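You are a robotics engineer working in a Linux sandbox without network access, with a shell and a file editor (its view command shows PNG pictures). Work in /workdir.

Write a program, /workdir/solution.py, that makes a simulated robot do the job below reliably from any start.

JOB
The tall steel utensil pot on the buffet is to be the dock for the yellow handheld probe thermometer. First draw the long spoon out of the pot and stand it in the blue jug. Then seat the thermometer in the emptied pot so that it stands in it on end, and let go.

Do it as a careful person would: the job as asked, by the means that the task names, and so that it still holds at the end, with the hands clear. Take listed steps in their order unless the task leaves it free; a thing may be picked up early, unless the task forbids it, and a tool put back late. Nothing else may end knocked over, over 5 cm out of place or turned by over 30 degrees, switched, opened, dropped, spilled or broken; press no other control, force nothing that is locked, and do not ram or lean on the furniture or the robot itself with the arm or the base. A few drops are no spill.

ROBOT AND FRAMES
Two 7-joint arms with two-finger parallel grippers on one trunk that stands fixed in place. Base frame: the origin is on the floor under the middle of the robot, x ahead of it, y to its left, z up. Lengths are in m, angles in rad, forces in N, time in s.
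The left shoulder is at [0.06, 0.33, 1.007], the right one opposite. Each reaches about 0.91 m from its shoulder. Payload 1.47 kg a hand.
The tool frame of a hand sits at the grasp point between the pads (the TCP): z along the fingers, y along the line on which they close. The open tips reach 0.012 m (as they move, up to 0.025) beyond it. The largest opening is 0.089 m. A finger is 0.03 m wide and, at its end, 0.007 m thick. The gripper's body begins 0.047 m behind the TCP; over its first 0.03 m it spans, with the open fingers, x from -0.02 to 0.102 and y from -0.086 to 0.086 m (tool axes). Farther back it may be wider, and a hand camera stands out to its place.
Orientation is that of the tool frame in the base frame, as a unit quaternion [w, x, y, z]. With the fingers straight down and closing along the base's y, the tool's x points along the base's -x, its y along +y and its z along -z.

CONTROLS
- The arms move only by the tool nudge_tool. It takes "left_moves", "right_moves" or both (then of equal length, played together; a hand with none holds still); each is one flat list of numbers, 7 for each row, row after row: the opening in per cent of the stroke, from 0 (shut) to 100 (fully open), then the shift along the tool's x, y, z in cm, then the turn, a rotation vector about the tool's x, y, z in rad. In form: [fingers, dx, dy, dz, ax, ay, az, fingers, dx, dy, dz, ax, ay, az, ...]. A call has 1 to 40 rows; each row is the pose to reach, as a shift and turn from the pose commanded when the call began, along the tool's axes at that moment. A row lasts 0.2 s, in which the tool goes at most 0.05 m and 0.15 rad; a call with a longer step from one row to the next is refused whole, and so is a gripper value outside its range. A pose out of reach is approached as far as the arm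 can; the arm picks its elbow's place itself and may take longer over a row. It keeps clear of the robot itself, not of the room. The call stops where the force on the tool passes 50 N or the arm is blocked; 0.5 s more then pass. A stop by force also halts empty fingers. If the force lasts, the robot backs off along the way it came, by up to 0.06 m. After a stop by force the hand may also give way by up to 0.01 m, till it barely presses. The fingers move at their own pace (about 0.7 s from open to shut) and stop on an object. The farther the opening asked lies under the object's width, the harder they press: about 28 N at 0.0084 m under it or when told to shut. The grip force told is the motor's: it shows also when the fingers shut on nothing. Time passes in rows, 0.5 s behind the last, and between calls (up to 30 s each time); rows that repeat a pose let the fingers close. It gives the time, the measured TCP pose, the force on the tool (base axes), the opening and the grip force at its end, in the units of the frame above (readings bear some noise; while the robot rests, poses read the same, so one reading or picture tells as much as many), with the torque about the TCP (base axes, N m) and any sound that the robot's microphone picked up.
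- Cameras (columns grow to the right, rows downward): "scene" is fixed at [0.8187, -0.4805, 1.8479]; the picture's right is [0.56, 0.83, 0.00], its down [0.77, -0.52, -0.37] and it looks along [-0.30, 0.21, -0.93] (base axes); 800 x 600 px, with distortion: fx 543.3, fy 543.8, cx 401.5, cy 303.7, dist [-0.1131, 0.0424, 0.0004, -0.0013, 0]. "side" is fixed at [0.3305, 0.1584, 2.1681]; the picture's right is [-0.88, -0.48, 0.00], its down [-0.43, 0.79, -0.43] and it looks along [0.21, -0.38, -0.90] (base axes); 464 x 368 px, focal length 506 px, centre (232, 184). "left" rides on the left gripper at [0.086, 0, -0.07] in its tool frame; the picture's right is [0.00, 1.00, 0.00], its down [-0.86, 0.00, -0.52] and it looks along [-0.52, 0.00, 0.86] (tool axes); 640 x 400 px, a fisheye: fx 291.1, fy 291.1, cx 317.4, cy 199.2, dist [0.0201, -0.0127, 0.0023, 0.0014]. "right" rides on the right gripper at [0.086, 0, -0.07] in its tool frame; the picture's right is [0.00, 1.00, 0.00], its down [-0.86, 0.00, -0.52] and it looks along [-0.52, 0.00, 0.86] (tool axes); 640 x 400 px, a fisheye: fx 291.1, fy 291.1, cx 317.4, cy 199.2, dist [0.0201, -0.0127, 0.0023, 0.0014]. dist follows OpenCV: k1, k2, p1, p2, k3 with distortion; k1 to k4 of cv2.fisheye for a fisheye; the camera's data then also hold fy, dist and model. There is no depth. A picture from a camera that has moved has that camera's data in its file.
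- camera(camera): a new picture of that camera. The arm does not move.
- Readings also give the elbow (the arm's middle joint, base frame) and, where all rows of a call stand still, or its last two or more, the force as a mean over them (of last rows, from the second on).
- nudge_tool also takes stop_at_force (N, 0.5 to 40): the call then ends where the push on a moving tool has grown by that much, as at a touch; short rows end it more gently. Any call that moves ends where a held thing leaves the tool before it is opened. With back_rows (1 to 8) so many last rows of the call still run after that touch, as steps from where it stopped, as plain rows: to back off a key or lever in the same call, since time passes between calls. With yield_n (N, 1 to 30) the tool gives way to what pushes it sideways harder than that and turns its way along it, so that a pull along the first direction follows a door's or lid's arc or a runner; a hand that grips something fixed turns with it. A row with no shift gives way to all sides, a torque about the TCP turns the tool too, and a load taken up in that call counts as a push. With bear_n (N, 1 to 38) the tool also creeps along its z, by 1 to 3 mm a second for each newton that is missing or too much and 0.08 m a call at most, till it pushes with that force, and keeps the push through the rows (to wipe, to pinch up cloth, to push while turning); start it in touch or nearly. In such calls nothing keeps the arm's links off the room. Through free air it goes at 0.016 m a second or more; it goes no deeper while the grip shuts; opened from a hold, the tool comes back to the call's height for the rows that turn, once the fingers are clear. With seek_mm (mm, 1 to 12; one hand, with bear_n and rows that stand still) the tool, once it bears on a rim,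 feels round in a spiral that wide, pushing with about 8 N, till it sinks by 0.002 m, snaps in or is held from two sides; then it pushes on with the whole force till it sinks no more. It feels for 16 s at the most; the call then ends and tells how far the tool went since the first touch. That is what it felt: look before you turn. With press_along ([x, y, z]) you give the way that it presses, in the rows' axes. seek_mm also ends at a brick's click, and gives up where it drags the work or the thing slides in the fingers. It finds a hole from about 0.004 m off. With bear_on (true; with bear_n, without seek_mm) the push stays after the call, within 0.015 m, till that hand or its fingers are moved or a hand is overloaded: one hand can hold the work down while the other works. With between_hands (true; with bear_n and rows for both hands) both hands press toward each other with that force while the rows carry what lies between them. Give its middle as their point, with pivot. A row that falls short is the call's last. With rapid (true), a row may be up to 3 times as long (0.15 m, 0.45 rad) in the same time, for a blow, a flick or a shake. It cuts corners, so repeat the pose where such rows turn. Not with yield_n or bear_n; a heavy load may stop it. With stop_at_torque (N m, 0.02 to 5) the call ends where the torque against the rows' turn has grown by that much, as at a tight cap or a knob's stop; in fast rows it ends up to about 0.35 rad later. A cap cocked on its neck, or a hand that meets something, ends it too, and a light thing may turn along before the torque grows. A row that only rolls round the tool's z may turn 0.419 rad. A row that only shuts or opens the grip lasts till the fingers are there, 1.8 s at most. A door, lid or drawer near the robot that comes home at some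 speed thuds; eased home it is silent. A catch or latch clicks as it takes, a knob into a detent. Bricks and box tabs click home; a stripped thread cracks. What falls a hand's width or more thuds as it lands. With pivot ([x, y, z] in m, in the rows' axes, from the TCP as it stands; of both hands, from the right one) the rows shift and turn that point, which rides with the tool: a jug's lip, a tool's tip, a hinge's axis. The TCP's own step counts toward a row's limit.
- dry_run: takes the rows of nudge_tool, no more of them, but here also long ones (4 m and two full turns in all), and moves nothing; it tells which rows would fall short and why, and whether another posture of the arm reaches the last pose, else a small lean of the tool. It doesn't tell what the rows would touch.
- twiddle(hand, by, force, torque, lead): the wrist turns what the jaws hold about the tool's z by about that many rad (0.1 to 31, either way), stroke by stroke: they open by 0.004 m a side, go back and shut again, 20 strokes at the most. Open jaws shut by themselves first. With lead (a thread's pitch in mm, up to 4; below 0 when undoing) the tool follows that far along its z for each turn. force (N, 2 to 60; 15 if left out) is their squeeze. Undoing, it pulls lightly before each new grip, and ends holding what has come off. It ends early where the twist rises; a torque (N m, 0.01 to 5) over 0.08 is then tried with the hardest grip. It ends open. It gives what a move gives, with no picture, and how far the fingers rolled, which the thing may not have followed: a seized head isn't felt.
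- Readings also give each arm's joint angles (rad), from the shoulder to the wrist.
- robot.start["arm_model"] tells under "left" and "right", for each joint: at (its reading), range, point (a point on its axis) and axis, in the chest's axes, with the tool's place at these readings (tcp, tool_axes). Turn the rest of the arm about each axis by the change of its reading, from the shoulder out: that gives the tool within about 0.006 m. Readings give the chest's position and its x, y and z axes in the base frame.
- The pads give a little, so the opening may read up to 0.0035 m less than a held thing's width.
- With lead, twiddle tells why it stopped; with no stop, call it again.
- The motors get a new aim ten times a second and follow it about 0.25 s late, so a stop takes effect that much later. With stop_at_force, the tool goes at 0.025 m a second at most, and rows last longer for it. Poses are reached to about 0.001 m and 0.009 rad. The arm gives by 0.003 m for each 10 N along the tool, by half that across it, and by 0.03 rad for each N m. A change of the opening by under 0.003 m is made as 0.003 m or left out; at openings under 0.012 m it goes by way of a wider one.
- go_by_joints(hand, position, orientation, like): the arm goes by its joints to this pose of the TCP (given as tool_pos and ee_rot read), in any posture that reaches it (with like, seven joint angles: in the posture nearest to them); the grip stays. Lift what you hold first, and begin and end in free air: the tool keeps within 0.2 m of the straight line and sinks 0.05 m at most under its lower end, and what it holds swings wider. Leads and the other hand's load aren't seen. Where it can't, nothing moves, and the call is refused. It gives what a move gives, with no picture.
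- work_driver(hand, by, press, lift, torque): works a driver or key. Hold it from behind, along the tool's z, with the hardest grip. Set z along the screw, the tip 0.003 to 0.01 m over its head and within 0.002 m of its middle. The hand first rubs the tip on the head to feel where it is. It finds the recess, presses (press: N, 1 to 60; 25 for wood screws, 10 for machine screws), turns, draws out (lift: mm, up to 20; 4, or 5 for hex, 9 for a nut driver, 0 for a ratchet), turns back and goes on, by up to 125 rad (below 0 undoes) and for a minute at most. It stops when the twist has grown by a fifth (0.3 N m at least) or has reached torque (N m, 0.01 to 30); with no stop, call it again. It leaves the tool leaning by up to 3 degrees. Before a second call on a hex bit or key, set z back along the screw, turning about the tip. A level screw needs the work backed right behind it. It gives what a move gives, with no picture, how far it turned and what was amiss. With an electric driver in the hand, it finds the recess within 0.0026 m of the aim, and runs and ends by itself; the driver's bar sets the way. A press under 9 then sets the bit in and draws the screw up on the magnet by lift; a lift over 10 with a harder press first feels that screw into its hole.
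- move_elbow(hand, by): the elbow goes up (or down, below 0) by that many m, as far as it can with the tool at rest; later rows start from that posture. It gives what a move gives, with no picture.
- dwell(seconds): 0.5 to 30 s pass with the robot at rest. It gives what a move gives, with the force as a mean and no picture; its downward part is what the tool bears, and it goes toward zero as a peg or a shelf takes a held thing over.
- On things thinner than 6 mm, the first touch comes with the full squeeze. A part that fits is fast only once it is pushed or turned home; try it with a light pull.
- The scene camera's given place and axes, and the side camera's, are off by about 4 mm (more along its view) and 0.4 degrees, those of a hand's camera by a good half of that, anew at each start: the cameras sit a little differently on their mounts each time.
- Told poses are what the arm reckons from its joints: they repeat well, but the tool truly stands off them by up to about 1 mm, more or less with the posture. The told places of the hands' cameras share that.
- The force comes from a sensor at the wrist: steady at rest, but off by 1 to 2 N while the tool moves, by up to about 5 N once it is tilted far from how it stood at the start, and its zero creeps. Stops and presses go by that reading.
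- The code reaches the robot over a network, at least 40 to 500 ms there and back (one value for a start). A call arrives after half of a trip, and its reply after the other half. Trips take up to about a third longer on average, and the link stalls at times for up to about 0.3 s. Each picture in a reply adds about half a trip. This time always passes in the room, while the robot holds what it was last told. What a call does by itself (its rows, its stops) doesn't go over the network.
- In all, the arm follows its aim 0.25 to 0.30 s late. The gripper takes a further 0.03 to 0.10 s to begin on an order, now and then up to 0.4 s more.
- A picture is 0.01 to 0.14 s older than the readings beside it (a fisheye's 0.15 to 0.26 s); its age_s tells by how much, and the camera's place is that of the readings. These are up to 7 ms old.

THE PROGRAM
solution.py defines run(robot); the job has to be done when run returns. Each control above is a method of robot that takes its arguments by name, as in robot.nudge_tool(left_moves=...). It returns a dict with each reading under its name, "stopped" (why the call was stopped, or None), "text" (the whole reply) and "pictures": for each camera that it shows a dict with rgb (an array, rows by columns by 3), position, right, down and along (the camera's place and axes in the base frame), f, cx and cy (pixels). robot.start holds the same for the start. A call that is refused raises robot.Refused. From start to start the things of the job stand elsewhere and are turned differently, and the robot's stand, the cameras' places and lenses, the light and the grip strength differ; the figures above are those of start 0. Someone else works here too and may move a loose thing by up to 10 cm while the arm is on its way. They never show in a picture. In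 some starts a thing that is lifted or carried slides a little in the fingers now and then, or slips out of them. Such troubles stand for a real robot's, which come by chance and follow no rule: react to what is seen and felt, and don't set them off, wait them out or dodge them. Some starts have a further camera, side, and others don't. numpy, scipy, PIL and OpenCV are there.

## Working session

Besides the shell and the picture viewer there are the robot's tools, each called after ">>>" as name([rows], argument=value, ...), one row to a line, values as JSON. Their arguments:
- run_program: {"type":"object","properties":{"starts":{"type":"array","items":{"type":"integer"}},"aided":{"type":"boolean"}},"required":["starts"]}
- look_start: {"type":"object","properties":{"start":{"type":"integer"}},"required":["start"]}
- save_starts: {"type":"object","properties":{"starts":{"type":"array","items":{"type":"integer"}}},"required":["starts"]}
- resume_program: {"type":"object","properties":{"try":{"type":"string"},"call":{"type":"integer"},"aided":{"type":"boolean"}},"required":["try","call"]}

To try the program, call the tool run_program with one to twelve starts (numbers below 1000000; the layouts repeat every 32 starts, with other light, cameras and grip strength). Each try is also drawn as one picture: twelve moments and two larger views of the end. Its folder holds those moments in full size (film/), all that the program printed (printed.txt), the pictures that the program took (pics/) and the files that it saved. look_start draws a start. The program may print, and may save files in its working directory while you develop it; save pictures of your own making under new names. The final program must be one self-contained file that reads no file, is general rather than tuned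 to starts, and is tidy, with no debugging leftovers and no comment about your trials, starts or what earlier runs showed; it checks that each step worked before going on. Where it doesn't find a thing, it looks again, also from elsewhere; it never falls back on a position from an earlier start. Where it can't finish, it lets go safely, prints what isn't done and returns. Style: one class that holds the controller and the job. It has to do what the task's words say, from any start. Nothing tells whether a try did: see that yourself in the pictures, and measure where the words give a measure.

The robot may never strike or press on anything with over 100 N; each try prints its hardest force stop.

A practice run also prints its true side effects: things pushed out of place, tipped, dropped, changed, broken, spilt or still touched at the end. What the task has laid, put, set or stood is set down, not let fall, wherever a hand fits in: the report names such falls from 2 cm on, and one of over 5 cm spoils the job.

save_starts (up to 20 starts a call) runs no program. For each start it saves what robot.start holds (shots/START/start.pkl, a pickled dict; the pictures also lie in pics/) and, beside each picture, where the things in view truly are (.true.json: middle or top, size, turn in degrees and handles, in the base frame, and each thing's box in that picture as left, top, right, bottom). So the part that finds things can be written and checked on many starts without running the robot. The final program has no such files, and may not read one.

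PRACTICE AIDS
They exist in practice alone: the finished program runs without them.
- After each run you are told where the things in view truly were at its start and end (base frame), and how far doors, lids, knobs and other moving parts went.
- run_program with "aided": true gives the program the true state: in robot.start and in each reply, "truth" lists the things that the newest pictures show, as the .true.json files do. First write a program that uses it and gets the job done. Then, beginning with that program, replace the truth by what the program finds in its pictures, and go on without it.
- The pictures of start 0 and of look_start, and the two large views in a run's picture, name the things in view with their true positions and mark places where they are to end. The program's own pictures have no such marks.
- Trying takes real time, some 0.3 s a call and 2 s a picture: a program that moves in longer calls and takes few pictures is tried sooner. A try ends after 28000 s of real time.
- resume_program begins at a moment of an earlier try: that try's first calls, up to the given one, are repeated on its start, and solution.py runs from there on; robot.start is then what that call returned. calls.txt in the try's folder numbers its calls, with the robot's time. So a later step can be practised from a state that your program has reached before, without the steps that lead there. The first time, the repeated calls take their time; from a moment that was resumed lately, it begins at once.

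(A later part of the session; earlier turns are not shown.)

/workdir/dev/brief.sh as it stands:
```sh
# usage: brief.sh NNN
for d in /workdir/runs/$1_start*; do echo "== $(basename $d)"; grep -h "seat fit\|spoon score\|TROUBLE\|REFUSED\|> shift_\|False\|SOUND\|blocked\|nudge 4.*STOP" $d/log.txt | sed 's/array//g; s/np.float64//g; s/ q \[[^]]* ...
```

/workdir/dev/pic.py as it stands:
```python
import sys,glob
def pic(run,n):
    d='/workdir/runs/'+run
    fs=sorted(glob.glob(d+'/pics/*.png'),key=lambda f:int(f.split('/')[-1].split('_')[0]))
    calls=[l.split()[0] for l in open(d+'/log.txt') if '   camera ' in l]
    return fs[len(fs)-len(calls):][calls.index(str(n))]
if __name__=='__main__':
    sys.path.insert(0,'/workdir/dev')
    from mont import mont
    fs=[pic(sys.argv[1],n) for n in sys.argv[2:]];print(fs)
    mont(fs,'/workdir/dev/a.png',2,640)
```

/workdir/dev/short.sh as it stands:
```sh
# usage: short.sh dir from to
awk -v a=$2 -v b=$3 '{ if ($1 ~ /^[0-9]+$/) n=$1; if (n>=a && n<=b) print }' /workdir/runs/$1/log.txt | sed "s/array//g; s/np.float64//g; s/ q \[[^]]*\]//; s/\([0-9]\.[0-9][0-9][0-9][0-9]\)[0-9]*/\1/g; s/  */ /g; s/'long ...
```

>>> run_program(starts=[28,29], aided=true)

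```text
start 28: the program ran to its end; ended at 324 s after 235 calls; force stops 0; side effects: none; picture: runs/030_start28/film.png
truly, at the start (base frame, m): long spoon middle [0.819, -0.026, 1.02], turned -151.0 degrees; spare jug top [0.446, -0.148, 0.905], turned -52.0 degrees; probe thermometer middle [0.396, -0.269, 0.909], turned 9.0 degrees; utensil pot top [0.85, -0.009, 0.904], turned -171.0 degrees; margarine tub lid middle [0.468, 0.169, 0.961], turned -66.0 degrees; enamel jug middle [0.432, -0.13, 0.975], turned -52.0 degrees; thermometer button middle [0.312, -0.283, 0.921], slid to -0.0 (shut 0.0, open 0.003); cheese slice middle [0.349, 0.189, 0.927], turned 66.0 degrees; margarine tub middle [0.468, 0.169, 0.933], turned -66.0 degrees; cream cheese tub lid middle [0.468, 0.264, 0.981], turned -75.0 degrees; cheese slice middle [0.351, 0.187, 0.918], turned -12.0 degrees; cheese slice middle [0.361, 0.2, 0.921], turned 14.0 degrees; cheese slice middle [0.349, 0.209, 0.924], turned 40.0 degrees; cheese slice middle [0.353, 0.187, 0.909], turned -90.0 degrees; cheese slice middle [0.347, 0.207, 0.915], turned -38.0 degrees; cheese slice middle [0.36, 0.204, 0.912], turned -64.0 degrees
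truly, at the end (base frame, m): long spoon middle [0.458, -0.117, 1.019], turned -115.0 degrees; spare jug top [0.446, -0.148, 0.905], turned -52.0 degrees; probe thermometer middle [0.856, -0.01, 1.002], turned -149.0 degrees; utensil pot top [0.85, -0.009, 0.904], turned -172.0 degrees; enamel jug middle [0.432, -0.13, 0.975], turned -52.0 degrees; cream cheese tub lid middle [0.468, 0.264, 0.981], turned -75.0 degrees; jam pouch middle [0.592, -0.239, 0.977], turned -96.0 degrees; cheese slice middle [0.349, 0.189, 0.927], turned 66.0 degrees; cheese slice middle [0.349, 0.209, 0.924], turned 40.0 degrees; margarine tub lid middle [0.468, 0.169, 0.961], turned -66.0 degrees; cheese slice middle [0.361, 0.2, 0.921], turned 14.0 degrees; cheese slice middle [0.351, 0.187, 0.918], turned -12.0 degrees; cheese slice middle [0.347, 0.207, 0.915], turned -38.0 degrees; cheese slice middle [0.36, 0.204, 0.912], turned -64.0 degrees; jam pouch middle [0.644, -0.239, 0.977], turned -96.0 degrees; cheese slice middle [0.353, 0.187, 0.909], turned -90.0 degrees
truly, parts that move: thermometer button slides from 0 (shut) to 3 (open) mm: -0 at the start, -0 to -0 on the way, -0 at the end; toaster lever slides from 0 (shut) to 76 (open) mm: -0 at the start, -0 to -0 on the way, -0 at the end; toaster browning dial turns from 0 (shut) to 250 (open) degrees: 100 at the start, 100 to 100 on the way, 100 at the end; toaster cancel button slides from 0 (shut) to 2 (open) mm: -0 at the start, -0 to -0 on the way, -0 at the end; bread tongs arm turns from 0 (shut) to 14 (open) degrees: -0 at the start, -0 to -0 on the way, -0 at the end
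trouble: move_spoon the spoon was not found
trouble: move_spoon the spoon was not found
trouble: move_spoon the spoon was not found
trouble: move_spoon the spoon was not found
trouble: move_spoon the spoon was not found
trouble: move_spoon the spoon was not found

start 29: the program ran to its end; ended at 180 s after 118 calls; force stops 0; side effects: none; picture: runs/030_start29/film.png
truly, at the start (base frame, m): long spoon middle [0.596, -0.219, 1.02], turned -100.0 degrees; spare jug top [0.391, -0.185, 0.905], turned 142.0 degrees; probe thermometer middle [0.39, -0.448, 0.909], turned -118.0 degrees; utensil pot top [0.602, -0.185, 0.904], turned -120.0 degrees; enamel jug middle [0.409, -0.199, 0.975], turned 142.0 degrees; thermometer button middle [0.43, -0.373, 0.921], slid to -0.0 (shut 0.0, open 0.003); cheese slice middle [0.349, 0.089, 0.927], turned 66.0 degrees; margarine tub lid middle [0.468, 0.069, 0.961], turned -66.0 degrees; cheese slice middle [0.351, 0.087, 0.918], turned -12.0 degrees; cheese slice middle [0.361, 0.1, 0.921], turned 14.0 degrees; cheese slice middle [0.349, 0.109, 0.924], turned 40.0 degrees; cheese slice middle [0.353, 0.087, 0.909], turned -90.0 degrees; cheese slice middle [0.347, 0.107, 0.915], turned -38.0 degrees; cheese slice middle [0.36, 0.104, 0.912], turned -64.0 degrees; jam pouch middle [0.591, -0.338, 0.977], turned -96.0 degrees; margarine tub middle [0.468, 0.069, 0.933], turned -66.0 degrees
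truly, at the end (base frame, m): long spoon middle [0.399, -0.152, 1.019], turned -111.0 degrees; spare jug top [0.391, -0.185, 0.905], turned 142.0 degrees; probe thermometer middle [0.628, -0.17, 1.013], turned -150.0 degrees; utensil pot top [0.603, -0.185, 0.904], turned -120.0 degrees; thermometer button middle [0.627, -0.17, 1.099], slid to -0.0 (shut 0.0, open 0.003); enamel jug middle [0.409, -0.199, 0.975], turned 142.0 degrees; cream cheese tub lid middle [0.468, 0.164, 0.981], turned -75.0 degrees; utensil pot middle [0.603, -0.185, 0.98], turned -120.0 degrees; jam pouch middle [0.591, -0.338, 0.977], turned -96.0 degrees; cheese slice middle [0.349, 0.109, 0.924], turned 40.0 degrees; cheese slice middle [0.349, 0.089, 0.927], turned 66.0 degrees; jam pouch middle [0.643, -0.338, 0.977], turned -96.0 degrees; cheese slice middle [0.361, 0.1, 0.921], turned 14.0 degrees; cheese slice middle [0.347, 0.107, 0.915], turned -38.0 degrees; cream cheese tub middle [0.468, 0.164, 0.943], turned -75.0 degrees; cheese slice middle [0.351, 0.087, 0.918], turned -12.0 degrees
truly, parts that move: thermometer button slides from 0 (shut) to 3 (open) mm: -0 at the start, -0 to -0 on the way, -0 at the end; bread tongs arm turns from 0 (shut) to 14 (open) degrees: -0 at the start, -0 to -0 on the way, -0 at the end; toaster cancel button slides from 0 (shut) to 2 (open) mm: -0 at the start, -0 to -0 on the way, -0 at the end; toaster lever slides from 0 (shut) to 76 (open) mm: -0 at the start, -0 to -0 on the way, -0 at the end; toaster browning dial turns from 0 (shut) to 250 (open) degrees: 100 at the start, 100 to 100 on the way, 100 at the end; bread box lid turns from 0 (shut) to 88 (open) degrees: -0 at the start, -0 to -0 on the way, -0 at the end
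```

```bash
cd /workdir && sh dev/brief.sh 030; sh dev/short.sh 030_start28 0 45 170; ls runs/029_start28; cat runs/029_start28/printed.txt
```

```text
== 030_start28
spoon score 0.231 next 0.209 
TROUBLE move_spoon the spoon was not found
spoon score 0.218 next 0.216 
TROUBLE move_spoon the spoon was not found
spoon score 0.221 next 0.214 
TROUBLE move_spoon the spoon was not found
spoon score 0.236 next 0.205 
TROUBLE move_spoon the spoon was not found
spoon score 0.230 next 0.229 
TROUBLE move_spoon the spoon was not found
spoon score 0.233 next 0.226 
TROUBLE move_spoon the spoon was not found
spoon score 0.242 next 0.216 
spoon score 0.648 next 0.225 
> shift_thermometer []
seat fit [-0.178 0.000 0.080] 72.605 from [-0.177 -0.000 0.085] 70.119 res 0.325
232    camera right [('long spoon', [0.458, -0.117, 1.019], -115.0, 14), ('probe thermometer', [0.856, -0.01, 1.002], -149.0, 62)]
== 030_start29
spoon score 0.323 next 0.188 
spoon score 0.552 next 0.233 
seat fit [-0.174 0.003 0.087] 69.284 from [-0.175 -0. 0.087] 69.682 res 0.507
115    camera right [('long spoon', [0.399, -0.152, 1.019], -111.0, 14), ('probe thermometer', [0.628, -0.17, 1.013], -150.0, 83)]
> clear_arms []
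1 nudge t 2.5 [0.3188, -0.2263, 1.1804] F [0.1, 0.0, -0.1] gap 0.0888 0.0 
2 nudge t 3.9 [0.3395, -0.2991, 1.2801] F [0.1, 0.4, 0.0] gap 0.0888 0.0 
> move_spoon []
> locate ['jug']
3 go_by t 7.6 [0.4541, -0.2604, 1.3004] F [-0.1, 0.1, 0.0] gap 0.0888 0.1 
5 camera right [(S, [0.819, -0.026, 1.02], -151.0, 9), (T, [0.396, -0.269, 0.909], 9.0, 0)]
6 camera scene [(S, [0.819, -0.026, 1.02], -151.0, 9), (T, [0.396, -0.269, 0.909], 9.0, 0)]
7 camera side [(S, [0.819, -0.026, 1.02], -151.0, 9), (T, [0.396, -0.269, 0.909], 9.0, 0)]
< find_rims ['jug'] [(0.81, ([ 0.4468, -0.1489]))]
< find_rims ['jug'] [(0.89, ([ 0.4443, -0.1428]))]
< find_rims ['jug'] []
8 go_by t 12.2 [0.3794, -0.2941, 1.2648] F [-0.1, 0.1, 0.1] gap 0.0888 0.1 
10 camera right [(S, [0.819, -0.026, 1.02], -151.0, 9), (T, [0.396, -0.269, 0.909], 9.0, 0)]
< find_rims ['jug'] [(0.89, ([ 0.445 , -0.1484]))]
< locate ['jug'] (([ 0.445 , -0.1484, 1.05 ]), (1.1389))
> locate ['pot']
11 go_by t 15.6 [0.4537, -0.2606, 1.2997] F [0.1, 0.1, 0.0] gap 0.0888 0.0 
13 camera right [(S, [0.819, -0.026, 1.02], -151.0, 9), (T, [0.396, -0.269, 0.909], 9.0, 0)]
14 camera scene [(S, [0.819, -0.026, 1.02], -151.0, 9), (T, [0.396, -0.269, 0.909], 9.0, 0)]
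15 camera side [(S, [0.819, -0.026, 1.02], -151.0, 9), (T, [0.396, -0.269, 0.909], 9.0, 0)]
< find_rims ['pot'] [(0.28, ([ 0.8008, -0.7184])), (0.24, ([0.6546, 0.2727]))]
< find_rims ['pot'] [(0.66, ([ 0.8464, -0.0025])), (0.29, ([0.1841, 0.2454]))]
< find_rims ['pot'] [(0.48, ([ 0.8522, -0.0007])), (0.23, ([0.7408, 0.0646]))]
16 go_by t 20.7 [0.6914, -0.0739, 1.2754] F [0.1, 0.3, -0.2] gap 0.0888 0.1 
18 camera right [(S, [0.819, -0.026, 1.02], -151.0, 9), (T, [0.396, -0.269, 0.909], 9.0, 0)]
< find_rims ['pot'] [(0.65, ([ 0.8472, -0.0083]))]
< locate ['pot'] (([ 0.8472, -0.0083, 1.06 ]), (0.4228))
19 nudge t 23.1 [0.7383, -0.0242, 1.1963] F [-0.7, -0.4, 1.2] gap 0.0888 0.5 
21 camera right [(S, [0.819, -0.026, 1.02], -151.0, 9), (T, [0.396, -0.269, 0.909], 9.0, 0)]
< find_rims ['pot'] [(0.56, ([ 0.8475, -0.009 ]))]
22 nudge t 26.2 [0.7463, -0.0506, 1.1939] F [0.0, 0.0, 0.1] gap 0.0888 0.0 
24 camera right [(S, [0.819, -0.026, 1.02], -151.0, 9), (T, [0.396, -0.269, 0.909], 9.0, 0)]
< find_rims ['pot'] [(0.69, ([ 0.8477, -0.0088]))]
25 nudge t 28.4 [0.7581, -0.0763, 1.1921] F [0.1, 0.5, 0.2] gap 0.0888 0.0 
27 camera right [(S, [0.819, -0.026, 1.02], -151.0, 9), (T, [0.396, -0.269, 0.909], 9.0, 0)]
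< find_rims ['pot'] [(0.63, ([ 0.8485, -0.0092]))]
spoon score 0.2317 next 0.2091 grip [0.8545 0.0387 1.1033]
< find_standing_spoon ['pot'] None
TROUBLE move_spoon the spoon was not found
> recover []
28 nudge t 32.5 [0.7578, -0.0765, 1.1914] F [0.2, 0.3, 0.1] gap 0.0888 0.0 
29 nudge t 33.8 [0.744, -0.0824, 1.2146] F [0.2, 0.2, -0.1] gap 0.0888 0.2 
> move_spoon []
> locate ['jug']
30 go_by t 36.0 [0.3778, -0.2938, 1.2641] F [0.2, 0.4, 0.1] gap 0.0888 0.0 
32 camera right [(S, [0.819, -0.026, 1.02], -151.0, 9), (T, [0.396, -0.269, 0.909], 9.0, 0)]
< find_rims ['jug'] [(0.89, ([ 0.445 , -0.1485]))]
< locate ['jug'] (([ 0.445 , -0.1484, 1.05 ]), (1.1389))
> locate ['pot']
33 go_by t 40.2 [0.6928, -0.0793, 1.2758] F [0.2, 0.0, 0.0] gap 0.0888 0.0 
35 camera right [(S, [0.819, -0.026, 1.02], -151.0, 9), (T, [0.396, -0.269, 0.909], 9.0, 0)]
< find_rims ['pot'] [(0.64, ([ 0.8474, -0.0082]))]
< locate ['pot'] (([ 0.8479, -0.009 , 1.06 ]), (0.4218))
36 nudge t 42.8 [0.7397, -0.0241, 1.1908] F [0.0, 0.4, -0.4] gap 0.0888 0.0 
38 camera right [(S, [0.819, -0.026, 1.02], -151.0, 9), (T, [0.396, -0.269, 0.909], 9.0, 0)]
< find_rims ['pot'] [(0.57, ([ 0.8474, -0.0091]))]
39 nudge t 45.0 [0.7453, -0.0493, 1.1953] F [0.0, 0.5, 0.0] gap 0.0888 0.0 
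41 camera right [(S, [0.819, -0.026, 1.02], -151.0, 9), (T, [0.396, -0.269, 0.909], 9.0, 0)]
< find_rims ['pot'] [(0.68, ([ 0.8478, -0.009 ]))]
42 nudge t 48.0 [0.758, -0.0747, 1.1894] F [0.1, 0.2, -0.1] gap 0.0888 0.1 
44 camera right [(S, [0.819, -0.026, 1.02], -151.0, 9), (T, [0.396, -0.269, 0.909], 9.0, 0)]
< find_rims ['pot'] [(0.63, ([ 0.8479, -0.0091]))]
spoon score 0.2181 next 0.2166 grip [ 0.8279 -0.0477 1.1067]
< find_standing_spoon ['pot'] None
TROUBLE move_spoon the spoon was not found
> recover []
45 nudge t 52.1 [0.757, -0.0741, 1.1898] F [0.2, 0.1, 0.0] gap 0.0888 0.1 
calls.txt
film.png
printed.txt
solution.py
```

View /workdir/runs/030_start28/film.png

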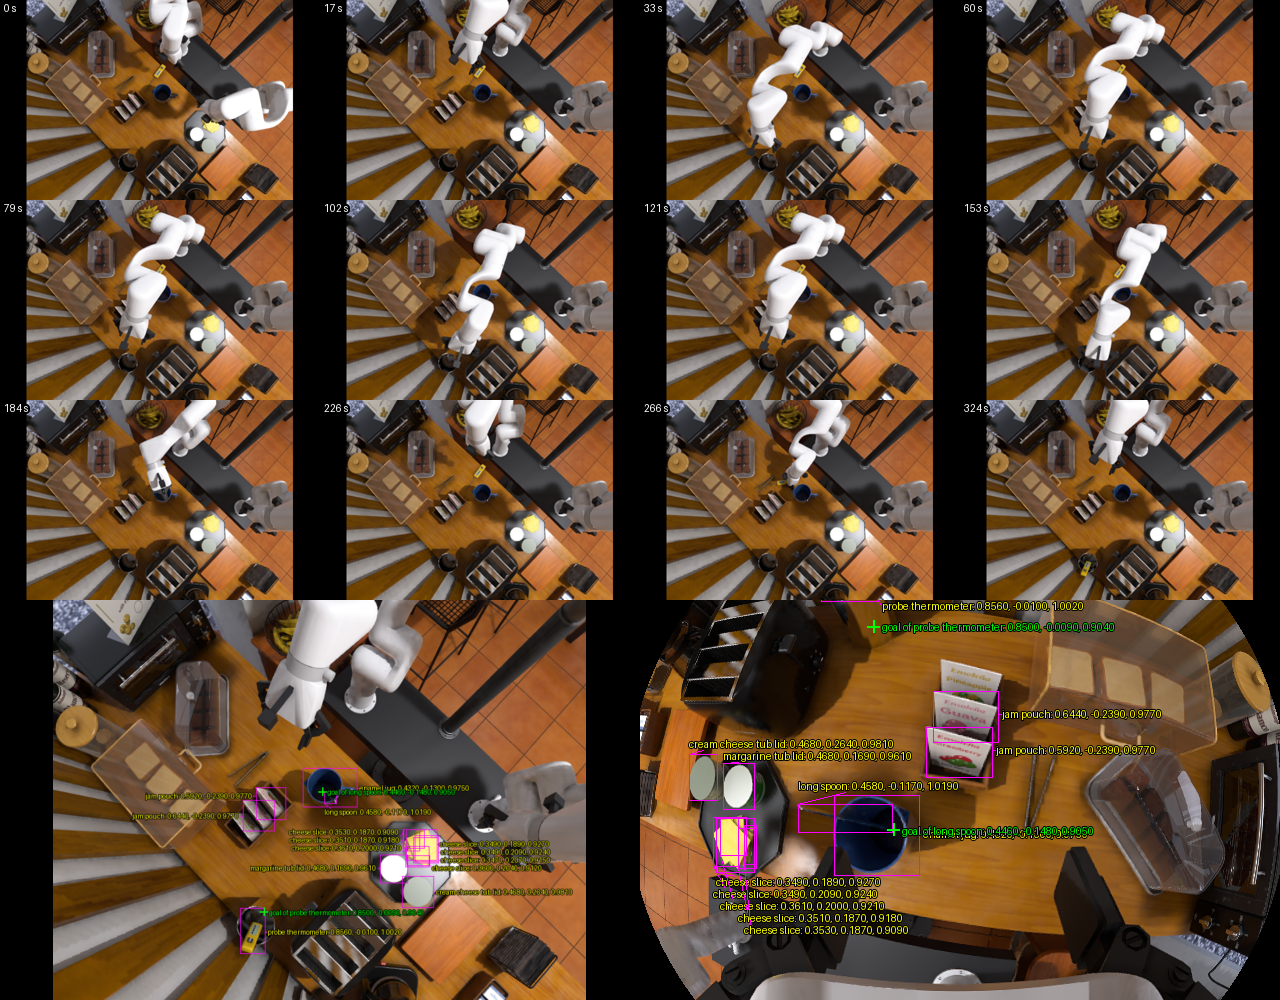

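```bash
cd /workdir && python3 dev/pic.py 030_start28 18 21 24 27; grep "spoon score" runs/030_start28/log.txt
```

```text
['/workdir/runs/030_start28/pics/020_right.png', '/workdir/runs/030_start28/pics/024_right.png', '/workdir/runs/030_start28/pics/028_right.png', '/workdir/runs/030_start28/pics/031_right.png']
spoon score 0.23171585540765324 next 0.20915499069308516 grip [0.8545 0.0387 1.1033]
spoon score 0.21813260953085292 next 0.21660419709138293 grip [ 0.8279 -0.0477  1.1067]
spoon score 0.22166187720688205 next 0.21454619474255515 grip [0.8576 0.0378 1.1056]
spoon score 0.23679629448927553 next 0.20528340516619636 grip [0.8554 0.0359 1.1065]
spoon score 0.23000451506510217 next 0.22992916145135836 grip [0.8541 0.0388 1.1033]
spoon score 0.2331587027580336 next 0.22657256876567988 grip [ 0.8097 -0.03    1.1067]
spoon score 0.24213357505861846 next 0.2167346822268646 grip [0.8581 0.0447 1.0921]
spoon score 0.6485726427497561 next 0.22557078048503718 grip [ 0.4639 -0.0991  1.1023]
```

View /workdir/dev/a.png

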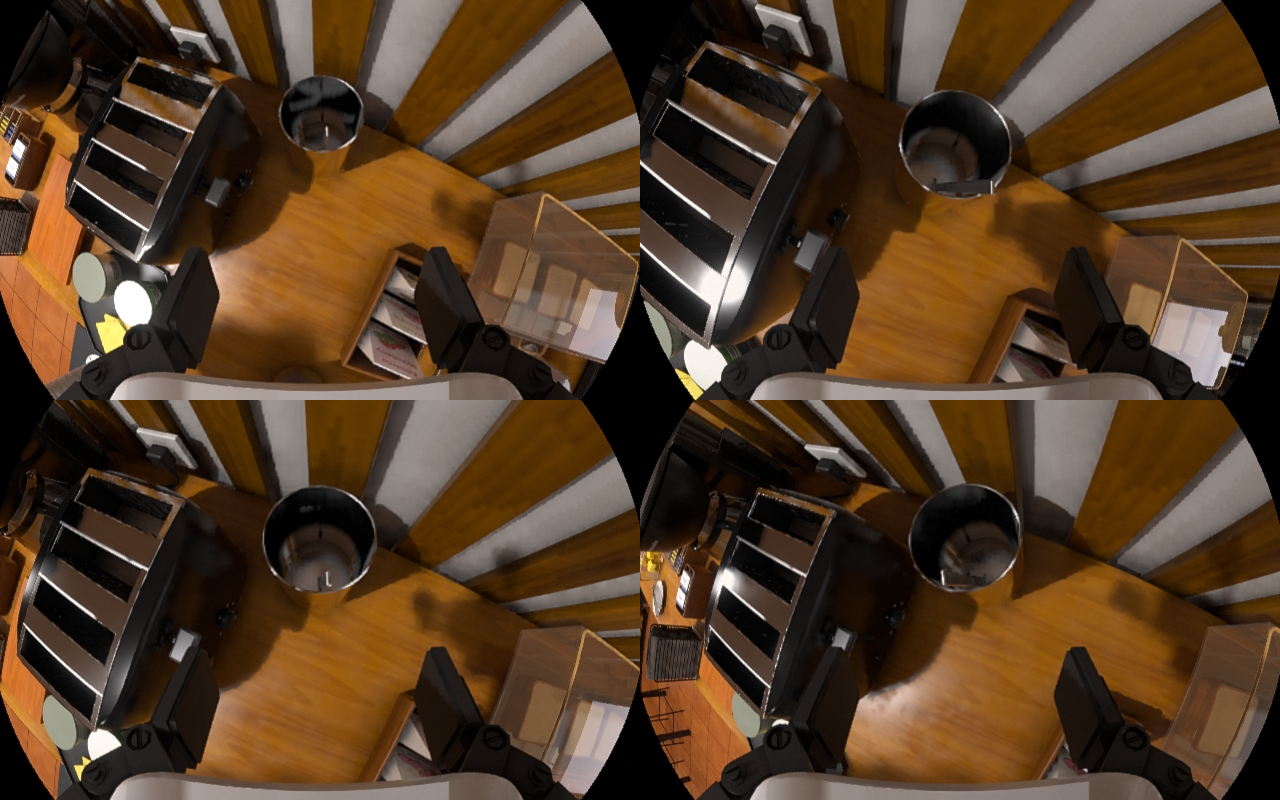

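```bash
cd /workdir && sh dev/short.sh 030_start28 105 240 150 | grep -v "find_rims"
```

```text
106 camera right [(S, [0.819, -0.026, 1.02], -151.0, 9), (T, [0.396, -0.269, 0.909], 9.0, 0)]
107 nudge t 126.5 [0.7467, -0.0523, 1.1937] F [0.0, 0.2, 0.1] gap 0.0888 0.1 
109 camera right [(S, [0.819, -0.026, 1.02], -151.0, 9), (T, [0.396, -0.269, 0.909], 9.0, 0)]
110 nudge t 129.1 [0.7586, -0.0807, 1.1918] F [0.1, 0.1, 0.2] gap 0.0888 0.1 
112 camera right [(S, [0.819, -0.026, 1.02], -151.0, 9), (T, [0.396, -0.269, 0.909], 9.0, 0)]
spoon score 0.2331 next 0.2265 grip [ 0.8097 -0.03 1.1067]
< find_standing_spoon ['pot'] None
TROUBLE move_spoon the spoon was not found
> recover []
113 nudge t 133.2 [0.7587, -0.0806, 1.1916] F [0.1, 0.1, 0.3] gap 0.0888 0.0 
114 nudge t 134.6 [0.7444, -0.0853, 1.2147] F [0.1, 0.2, 0.3] gap 0.0888 0.0 
> move_spoon []
> locate ['jug']
115 go_by t 136.7 [0.3777, -0.2932, 1.2646] F [0.2, 0.1, 0.3] gap 0.0888 0.1 
117 camera right [(S, [0.819, -0.026, 1.02], -151.0, 9), (T, [0.396, -0.269, 0.909], 9.0, 0)]
< locate ['jug'] (([ 0.445 , -0.1484, 1.05 ]), (1.1389))
> locate ['pot']
118 go_by t 140.1 [0.6923, -0.078, 1.2747] F [0.2, 0.1, 0.1] gap 0.0888 0.1 
120 camera right [(S, [0.819, -0.026, 1.02], -151.0, 9), (T, [0.396, -0.269, 0.909], 9.0, 0)]
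< locate ['pot'] (([ 0.8477, -0.0091, 1.06 ]), (0.4218))
121 nudge t 143.3 [0.7401, -0.0259, 1.1932] F [0.2, 0.2, 0.1] gap 0.0888 0.1 
123 camera right [(S, [0.819, -0.026, 1.02], -151.0, 9), (T, [0.396, -0.269, 0.909], 9.0, 0)]
124 nudge t 145.5 [0.7457, -0.0501, 1.1952] F [-0.4, 0.4, 0.4] gap 0.0888 0.0 
126 camera right [(S, [0.819, -0.026, 1.02], -151.0, 9), (T, [0.396, -0.269, 0.909], 9.0, 0)]
127 nudge t 148.6 [0.7578, -0.0769, 1.1904] F [0.0, 0.2, 0.2] gap 0.0888 0.1 
129 camera right [(S, [0.819, -0.026, 1.02], -151.0, 9), (T, [0.396, -0.269, 0.909], 9.0, 0)]
spoon score 0.2421 next 0.2167 grip [0.8581 0.0447 1.0921]
< find_standing_spoon ['pot'] (([ 0.8221, -0.0225, 0.904 ]), ([0.1776, 0.3313, 0.9266]))
> draw_spoon []
130 go_by t 153.3 [0.7867, 0.0087, 1.2049] F [0.1, 0.2, 0.2] gap 0.0888 0.0 
131 nudge t 154.5 [0.7876, 0.0083, 1.129] F [0.3, 0.1, -0.4] gap 0.0888 0.0 
133 camera right [(S, [0.819, -0.024, 1.02], -151.0, 9), (T, [0.396, -0.269, 0.909], 9.0, 0)]
134 nudge t 157.1 [0.7876, 0.0082, 1.1292] F [0.2, 0.1, 0.1] gap 0.0452 0.1 
135 nudge 4 t 160.9 [0.8518, 0.0406, 1.0959] F [0.2, 0.2, 0.2] gap 0.0452 0.0 
136 nudge t 162.3 [0.8517, 0.0414, 1.0959] F [0.1, 0.2, 0.1] gap 0.0027 23.7 
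137 nudge t 165.9 [0.8316, -0.017, 1.2892] F [0.2, 0.2, -0.2] gap 0.0027 24.0 
> stand_in ['jug']
> locate ['jug']
138 nudge t 167.5 [0.7995, -0.0296, 1.3689] F [0.3, 0.2, -0.4] gap 0.0027 23.9 
139 nudge t 171.8 [0.5771, -0.3745, 1.368] F [-0.3, 0.1, -0.7] gap 0.0027 24.4 
141 camera right [(S, [0.576, -0.379, 1.284], -114.0, 13), (T, [0.396, -0.269, 0.909], 9.0, 0)]
< locate ['jug'] (([ 0.445 , -0.1484, 1.05 ]), (1.1389))
142 nudge t 176.8 [0.4415, -0.1556, 1.2902] F [0.0, 0.5, -0.2] gap 0.0027 23.4 
143 nudge 4 t 184.1 [0.4595, -0.1167, 1.1314] F [0.3, 0.2, -0.1] gap 0.0027 24.4 
> over_vessel []
145 camera right [(S, [0.448, -0.143, 1.052], -114.0, 5), (T, [0.396, -0.269, 0.909], 9.0, 0)]
< over_vessel [] True
146 nudge t 186.9 [0.4644, -0.1062, 1.1191] F [0.0, 0.3, -0.2] gap 0.0027 23.4 
> touch_down []
147 nudge 2 t 189.8 [0.4648, -0.1062, 1.101] F [-0.1, 0.5, 0.4] gap 0.0027 24.2 STOP stopped in row 11 (right hand): the force on the tool changed by 
148 nudge 2 t 190.9 [0.465, -0.1063, 1.101] F [0.1, 0.5, 0.5] gap 0.0027 24.0 STOP stopped in row 3 (right hand): the force on the tool changed by as 
> release []
149 nudge t 192.1 [0.465, -0.1063, 1.101] F [0.0, 0.5, 0.2] gap 0.0248 0.1 
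150 nudge t 193.7 [0.4376, -0.164, 1.1293] F [0.0, 0.4, -0.1] gap 0.0248 0.2 
> locate ['jug']
151 nudge t 195.0 [0.4385, -0.1642, 1.2152] F [0.2, 0.4, 0.0] gap 0.0248 0.1 
152 nudge t 196.6 [0.4385, -0.1639, 1.2155] F [0.2, 0.4, 0.0] gap 0.0888 0.2 
153 go_by t 198.2 [0.3777, -0.2936, 1.2648] F [-0.1, 0.3, 0.0] gap 0.0888 0.1 
155 camera right [(S, [0.458, -0.117, 1.019], -115.0, 14), (T, [0.396, -0.269, 0.909], 9.0, 0)]
< locate ['jug'] (([ 0.445 , -0.1484, 1.05 ]), (1.1389))
156 nudge t 200.9 [0.3942, -0.1804, 1.191] F [-0.1, 0.2, 0.4] gap 0.0888 0.1 
158 camera right [(S, [0.458, -0.117, 1.019], -115.0, 14), (T, [0.396, -0.269, 0.909], 9.0, 0)]
159 nudge t 203.1 [0.425, -0.1933, 1.1958] F [-0.1, 0.4, 0.1] gap 0.0888 0.1 
161 camera right [(S, [0.458, -0.117, 1.019], -115.0, 14), (T, [0.396, -0.269, 0.909], 9.0, 0)]
162 nudge t 205.3 [0.4529, -0.2071, 1.1919] F [0.0, 0.3, 0.2] gap 0.0888 0.1 
164 camera right [(S, [0.458, -0.117, 1.019], -115.0, 14), (T, [0.396, -0.269, 0.909], 9.0, 0)]
spoon score 0.6485 next 0.2255 grip [ 0.4639 -0.0991 1.1023]
< find_standing_spoon ['jug'] (([ 0.4491, -0.1401, 0.904 ]), ([0.0728, 0.202 , 0.9767]))
> dock_thermometer []
> survey_thermometer []
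165 nudge t 209.6 [0.453, -0.2071, 1.2146] F [-0.1, 0.2, -0.1] gap 0.0888 0.1 
166 go_by t 211.7 [0.4533, -0.2607, 1.3006] F [0.1, 0.0, 0.1] gap 0.0888 0.0 
168 camera right [(S, [0.458, -0.117, 1.019], -115.0, 14), (T, [0.396, -0.269, 0.909], 9.0, 0)]
169 camera scene [(S, [0.458, -0.117, 1.019], -115.0, 14), (T, [0.396, -0.269, 0.909], 9.0, 0)]
170 camera side [(S, [0.458, -0.117, 1.019], -115.0, 14), (T, [0.396, -0.269, 0.909], 9.0, 0)]
< find_lying_thermometer [] (([ 0.3365, -0.2794, 0.9 ]), 0.1739)
171 go_by t 214.9 [0.3326, -0.1579, 1.2347] F [-0.1, 0.3, 0.0] gap 0.0888 0.1 
173 camera right [(S, [0.458, -0.117, 1.019], -115.0, 14), (T, [0.396, -0.269, 0.909], 9.0, 0)]
174 go_by t 218.1 [0.3767, -0.3939, 1.2349] F [-0.1, 0.2, 0.1] gap 0.0888 0.1 
176 camera right [(S, [0.458, -0.117, 1.019], -115.0, 14), (T, [0.396, -0.269, 0.909], 9.0, 0)]
177 go_by t 220.7 [0.3546, -0.2757, 1.2354] F [0.1, 0.2, 0.1] gap 0.0888 0.1 
179 camera right [(S, [0.458, -0.117, 1.019], -115.0, 14), (T, [0.396, -0.269, 0.909], 9.0, 0)]
< find_lying_thermometer [] (([ 0.3363, -0.2774, 0.9 ]), 0.1685)
< survey_thermometer [] ((([ 0.3363, -0.2774, 0.9 ]), 0.1685), 'room', (0.0033), (0.298))
> shift_thermometer []
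180 go_by t 226.3 [0.3484, -0.2755, 1.2351] F [0.0, 0.3, 0.1] gap 0.0888 0.1 
181 nudge t 227.9 [0.3475, -0.2756, 1.0664] F [-0.3, 0.0, 0.1] gap 0.056 0.1 
183 camera right [(S, [0.458, -0.117, 1.019], -115.0, 14), (T, [0.396, -0.269, 0.909], 9.0, 0)]
184 nudge 4 t 233.7 [0.3505, -0.2759, 0.9662] F [0.0, 0.2, 0.3] gap 0.056 0.0 
186 camera right [(S, [0.458, -0.117, 1.019], -115.0, 14), (T, [0.396, -0.269, 0.909], 9.0, 0)]
< still_lies [] True
187 nudge 4 t 237.1 [0.3503, -0.2756, 0.9263] F [-0.2, 0.1, 0.2] gap 0.056 0.0 
188 nudge t 238.5 [0.3503, -0.2756, 0.9263] F [0.0, 0.1, 0.1] gap 0.032 27.7 
< roomier_lie [] (([ 0.4585, -0.2975, 0.9 ]), (-0.5848))
189 nudge t 244.4 [0.4687, -0.3045, 0.951] F [-0.1, 0.4, -0.5] gap 0.032 27.5 
> touch_down []
190 nudge 2 t 247.3 [0.4694, -0.3036, 0.9331] F [0.0, 0.1, 0.4] gap 0.032 27.9 STOP stopped in row 12 (right hand): the force on the tool changed by a
191 nudge 2 t 248.5 [0.4693, -0.304, 0.9329] F [-0.2, 0.2, 0.9] gap 0.032 27.1 STOP stopped in row 3 (right hand): the force on the tool changed by as
> release []
192 nudge t 249.9 [0.4694, -0.3041, 0.9329] F [0.0, 0.1, 0.2] gap 0.054 0.1 
193 nudge t 251.6 [0.4689, -0.3039, 1.0026] F [-0.1, 0.2, 0.2] gap 0.054 0.0 
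< shift_thermometer [] (([ 0.4585, -0.2975, 0.9 ]), (-0.5848))
> take_thermometer []
194 nudge t 253.6 [0.4691, -0.303, 1.2153] F [-0.1, -0.1, 0.1] gap 0.054 0.0 
195 go_by t 255.3 [0.4371, -0.2837, 1.2355] F [0.2, 0.6, 0.0] gap 0.054 0.0 
196 nudge t 256.9 [0.4374, -0.2837, 1.0701] F [-0.1, 0.2, 0.5] gap 0.0572 0.0 
198 camera right [(S, [0.458, -0.117, 1.019], -115.0, 14), (T, [0.508, -0.331, 0.913], -34.0, 2)]
199 nudge 4 t 262.9 [0.442, -0.2849, 0.9703] F [0.0, 0.1, 0.1] gap 0.0572 0.2 
201 camera right [(S, [0.458, -0.117, 1.019], -115.0, 14), (T, [0.508, -0.331, 0.913], -34.0, 2)]
< still_lies [] True
202 nudge 4 t 266.4 [0.4416, -0.284, 0.9294] F [-0.1, 0.1, 0.5] gap 0.0572 0.0 
203 nudge t 268.4 [0.4417, -0.2839, 0.9296] F [0.0, 0.0, 0.4] gap 0.032 17.0 
204 nudge t 269.4 [0.4417, -0.2839, 0.9296] F [-0.1, 0.1, 0.5] gap 0.032 27.3 
< roomier_lie [] (([ 0.4627, -0.2988, 0.9 ]), (5.6951))
205 nudge t 271.5 [0.4413, -0.2859, 0.9553] F [0.0, 0.1, -0.5] gap 0.032 27.5 
< take_thermometer [] True
> stand_in ['pot']
> locate ['pot']
206 nudge t 274.1 [0.4413, -0.2842, 1.1855] F [0.1, 0.0, -0.5] gap 0.032 27.6 
207 nudge t 281.2 [0.7944, -0.273, 1.3622] F [-0.3, 0.3, -0.4] gap 0.032 26.9 
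209 camera right [(S, [0.458, -0.117, 1.019], -115.0, 14), (T, [0.808, -0.266, 1.279], -140.0, 87)]
seat fit [-0.1786 0.0003 0.0802] 72.6058 from [-0.177 -0.0005 0.0859] 70.1192 res 0.3258
< locate ['pot'] (([ 0.8475, -0.009 , 1.06 ]), (0.5615))
210 nudge t 286.6 [0.8228, -0.0251, 1.2902] F [0.1, 0.4, -0.5] gap 0.032 26.8 
211 nudge 4 t 294.6 [0.852, -0.005, 1.1288] F [0.1, 0.3, -0.3] gap 0.032 27.0 
> over_vessel []
213 camera right [(S, [0.458, -0.117, 1.019], -115.0, 14), (T, [0.861, -0.001, 1.046], -148.0, 83)]
< over_vessel [] True
214 nudge t 297.2 [0.8572, -0.0025, 1.1182] F [-0.1, 0.3, -0.6] gap 0.032 27.2 
> touch_down []
215 nudge 2 t 300.6 [0.86, -0.0015, 1.0962] F [0.1, 0.4, 0.9] gap 0.032 27.2 STOP stopped in row 14 (right hand): the force on the tool changed by as 
216 nudge 2 t 301.8 [0.86, -0.0014, 1.0962] F [-0.1, 0.3, 1.0] gap 0.032 27.1 STOP stopped in row 3 (right hand): the force on the tool changed by as 
> release []
217 nudge t 303.1 [0.86, -0.0014, 1.0962] F [0.1, 0.3, 0.0] gap 0.054 0.1 
218 nudge t 304.7 [0.8052, -0.0345, 1.1231] F [0.0, 0.5, -0.4] gap 0.054 0.0 
> locate ['pot']
219 nudge t 306.1 [0.8051, -0.035, 1.2164] F [0.2, 0.2, 0.4] gap 0.054 0.0 
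220 nudge t 307.5 [0.8052, -0.0352, 1.2156] F [0.1, 0.3, 0.0] gap 0.0888 0.3 
221 go_by t 309.3 [0.6987, -0.0993, 1.275] F [0.1, 0.1, 0.1] gap 0.0888 0.0 
223 camera right [(S, [0.458, -0.117, 1.019], -115.0, 14), (T, [0.856, -0.01, 1.002], -149.0, 62)]
< locate ['pot'] (([ 0.8475, -0.009 , 1.06 ]), (0.5615))
224 nudge t 311.9 [0.7479, -0.0291, 1.1916] F [-0.1, 0.0, 0.3] gap 0.0888 0.1 
226 camera right [(S, [0.458, -0.117, 1.019], -115.0, 14), (T, [0.856, -0.01, 1.002], -149.0, 62)]
227 nudge t 314.2 [0.7492, -0.0577, 1.1952] F [-0.2, -0.1, 0.0] gap 0.0888 0.1 
229 camera right [(S, [0.458, -0.117, 1.019], -115.0, 14), (T, [0.856, -0.01, 1.002], -149.0, 62)]
230 nudge t 317.3 [0.7508, -0.086, 1.1915] F [-0.1, 0.3, 0.2] gap 0.0888 0.1 
232 camera right [(S, [0.458, -0.117, 1.019], -115.0, 14), (T, [0.856, -0.01, 1.002], -149.0, 62)]
< thermometer_stands [] True
> recover []
233 nudge t 319.5 [0.7508, -0.086, 1.1915] F [0.0, 0.3, 0.2] gap 0.0888 0.0 
234 nudge t 320.8 [0.7363, -0.0907, 1.2147] F [-0.1, 0.2, 0.0] gap 0.0888 0.0 
235 go_by t 323.6 [0.4539, -0.2598, 1.3] F [0.0, 0.3, 0.2] gap 0.0888 0.0 
```

View /workdir/runs/029_start28/film.png

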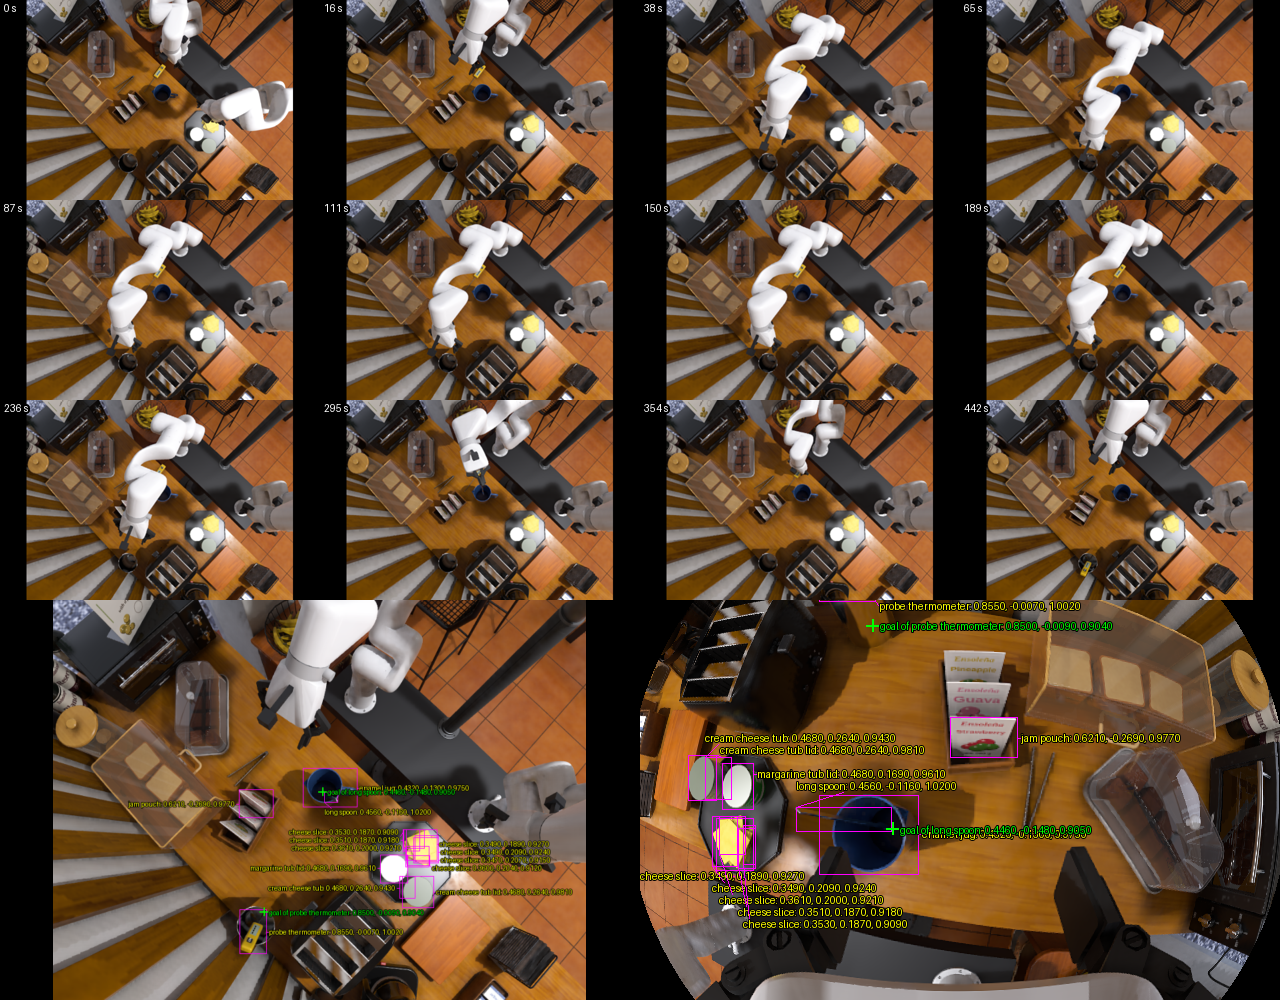

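```bash
cd /workdir && awk '{printf "%s ", $0; if (NR%6==0) print ""}' runs/029_start28/calls.txt | cut -c1-230 | tail -30; head -3 runs/029_start28/calls.txt; ls shots | tr '\n' ' '
```

```text
163 185.2 s camera 164 188.2 s nudge_tool 165 189.4 s nudge_tool 166 191.7 s go_by_joints 167 192.7 s dwell 168 192.8 s camera 
169 195.0 s go_by_joints 170 196.1 s dwell 171 196.2 s camera 172 198.3 s nudge_tool 173 199.3 s dwell 174 199.4 s camera 
175 201.5 s nudge_tool 176 202.6 s dwell 177 202.6 s camera 178 203.7 s nudge_tool 179 204.8 s dwell 180 204.9 s camera 
181 207.9 s nudge_tool 182 209.3 s nudge_tool 183 211.5 s go_by_joints 184 212.6 s dwell 185 212.6 s camera 186 214.8 s go_by_joints 
187 215.9 s dwell 188 216.0 s camera 189 218.1 s nudge_tool 190 219.2 s dwell 191 219.2 s camera 192 221.1 s nudge_tool 
193 222.2 s dwell 194 222.3 s camera 195 223.3 s nudge_tool 196 224.4 s dwell 197 224.5 s camera 198 227.4 s nudge_tool 
199 228.8 s nudge_tool 200 231.0 s go_by_joints 201 232.1 s dwell 202 232.1 s camera 203 235.2 s go_by_joints 204 236.2 s dwell 
205 236.3 s camera 206 237.8 s nudge_tool 207 238.8 s dwell 208 238.9 s camera 209 240.8 s nudge_tool 210 241.9 s dwell 
211 241.9 s camera 212 243.2 s nudge_tool 213 244.2 s dwell 214 244.3 s camera 215 248.2 s nudge_tool 216 249.8 s nudge_tool 
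217 252.1 s go_by_joints 218 253.1 s dwell 219 253.2 s camera 220 255.6 s go_by_joints 221 256.6 s dwell 222 256.7 s camera 
223 258.8 s nudge_tool 224 259.9 s dwell 225 259.9 s camera 226 261.1 s nudge_tool 227 262.2 s dwell 228 262.3 s camera 
229 264.2 s nudge_tool 230 265.2 s dwell 231 265.3 s camera 232 268.9 s go_by_joints 233 270.7 s nudge_tool 234 271.8 s dwell 
235 271.9 s camera 236 273.4 s nudge_tool 237 277.4 s nudge_tool 238 279.6 s nudge_tool 239 283.0 s nudge_tool 240 284.8 s nudge_tool 
241 289.0 s nudge_tool 242 290.1 s dwell 243 290.2 s camera 244 294.7 s nudge_tool 245 302.0 s nudge_tool 246 303.1 s dwell 
247 303.1 s camera 248 304.9 s nudge_tool 249 307.9 s nudge_tool 250 309.0 s nudge_tool 251 310.2 s nudge_tool 252 312.0 s nudge_tool 
253 313.2 s nudge_tool 254 314.8 s nudge_tool 255 316.6 s go_by_joints 256 317.7 s dwell 257 317.8 s camera 258 319.2 s nudge_tool 
259 320.3 s dwell 260 320.4 s camera 261 322.3 s nudge_tool 262 323.3 s dwell 263 323.4 s camera 264 324.6 s nudge_tool 
265 325.7 s dwell 266 325.8 s camera 267 328.9 s nudge_tool 268 331.8 s go_by_joints 269 332.9 s dwell 270 332.9 s camera 
271 333.0 s camera 272 333.1 s camera 273 334.9 s go_by_joints 274 336.0 s dwell 275 336.0 s camera 276 338.1 s go_by_joints 
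277 339.1 s dwell 278 339.2 s camera 279 340.6 s go_by_joints 280 341.7 s dwell 281 341.8 s camera 282 346.2 s go_by_joints 
283 347.9 s nudge_tool 284 349.0 s dwell 285 349.1 s camera 286 353.7 s nudge_tool 287 354.8 s dwell 288 354.8 s camera 
289 357.1 s nudge_tool 290 358.5 s nudge_tool 291 363.0 s nudge_tool 292 366.0 s nudge_tool 293 367.3 s nudge_tool 294 368.5 s nudge_tool 
295 370.2 s nudge_tool 296 372.2 s nudge_tool 297 373.7 s go_by_joints 298 375.3 s nudge_tool 299 376.4 s dwell 300 376.5 s camera 
301 381.4 s nudge_tool 302 382.4 s dwell 303 382.5 s camera 304 384.8 s nudge_tool 305 386.7 s nudge_tool 306 387.8 s nudge_tool 
307 389.8 s nudge_tool 308 392.6 s nudge_tool 309 400.4 s nudge_tool 310 401.5 s dwell 311 401.5 s camera 312 405.7 s nudge_tool 
313 412.9 s nudge_tool 314 413.9 s dwell 315 414.0 s camera 316 415.6 s nudge_tool 317 419.1 s nudge_tool 318 420.4 s nudge_tool 
319 421.6 s nudge_tool 320 423.4 s nudge_tool 321 424.7 s nudge_tool 322 426.2 s nudge_tool 323 427.9 s go_by_joints 324 428.9 s dwell 
325 429.0 s camera 326 431.3 s nudge_tool 327 432.4 s dwell 328 432.4 s camera 329 433.5 s nudge_tool 330 434.6 s dwell 
331 434.6 s camera 332 435.7 s nudge_tool 333 436.8 s dwell 334 436.9 s camera 335 438.8 s nudge_tool 336 440.0 s nudge_tool 
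337 442.2 s go_by_joints 
1 1.7 s nudge_tool
2 3.1 s nudge_tool
3 6.8 s go_by_joints
0 1 10 11 12 13 14 15 16 17 18 19 2 3 4 5 6 7 8 
```

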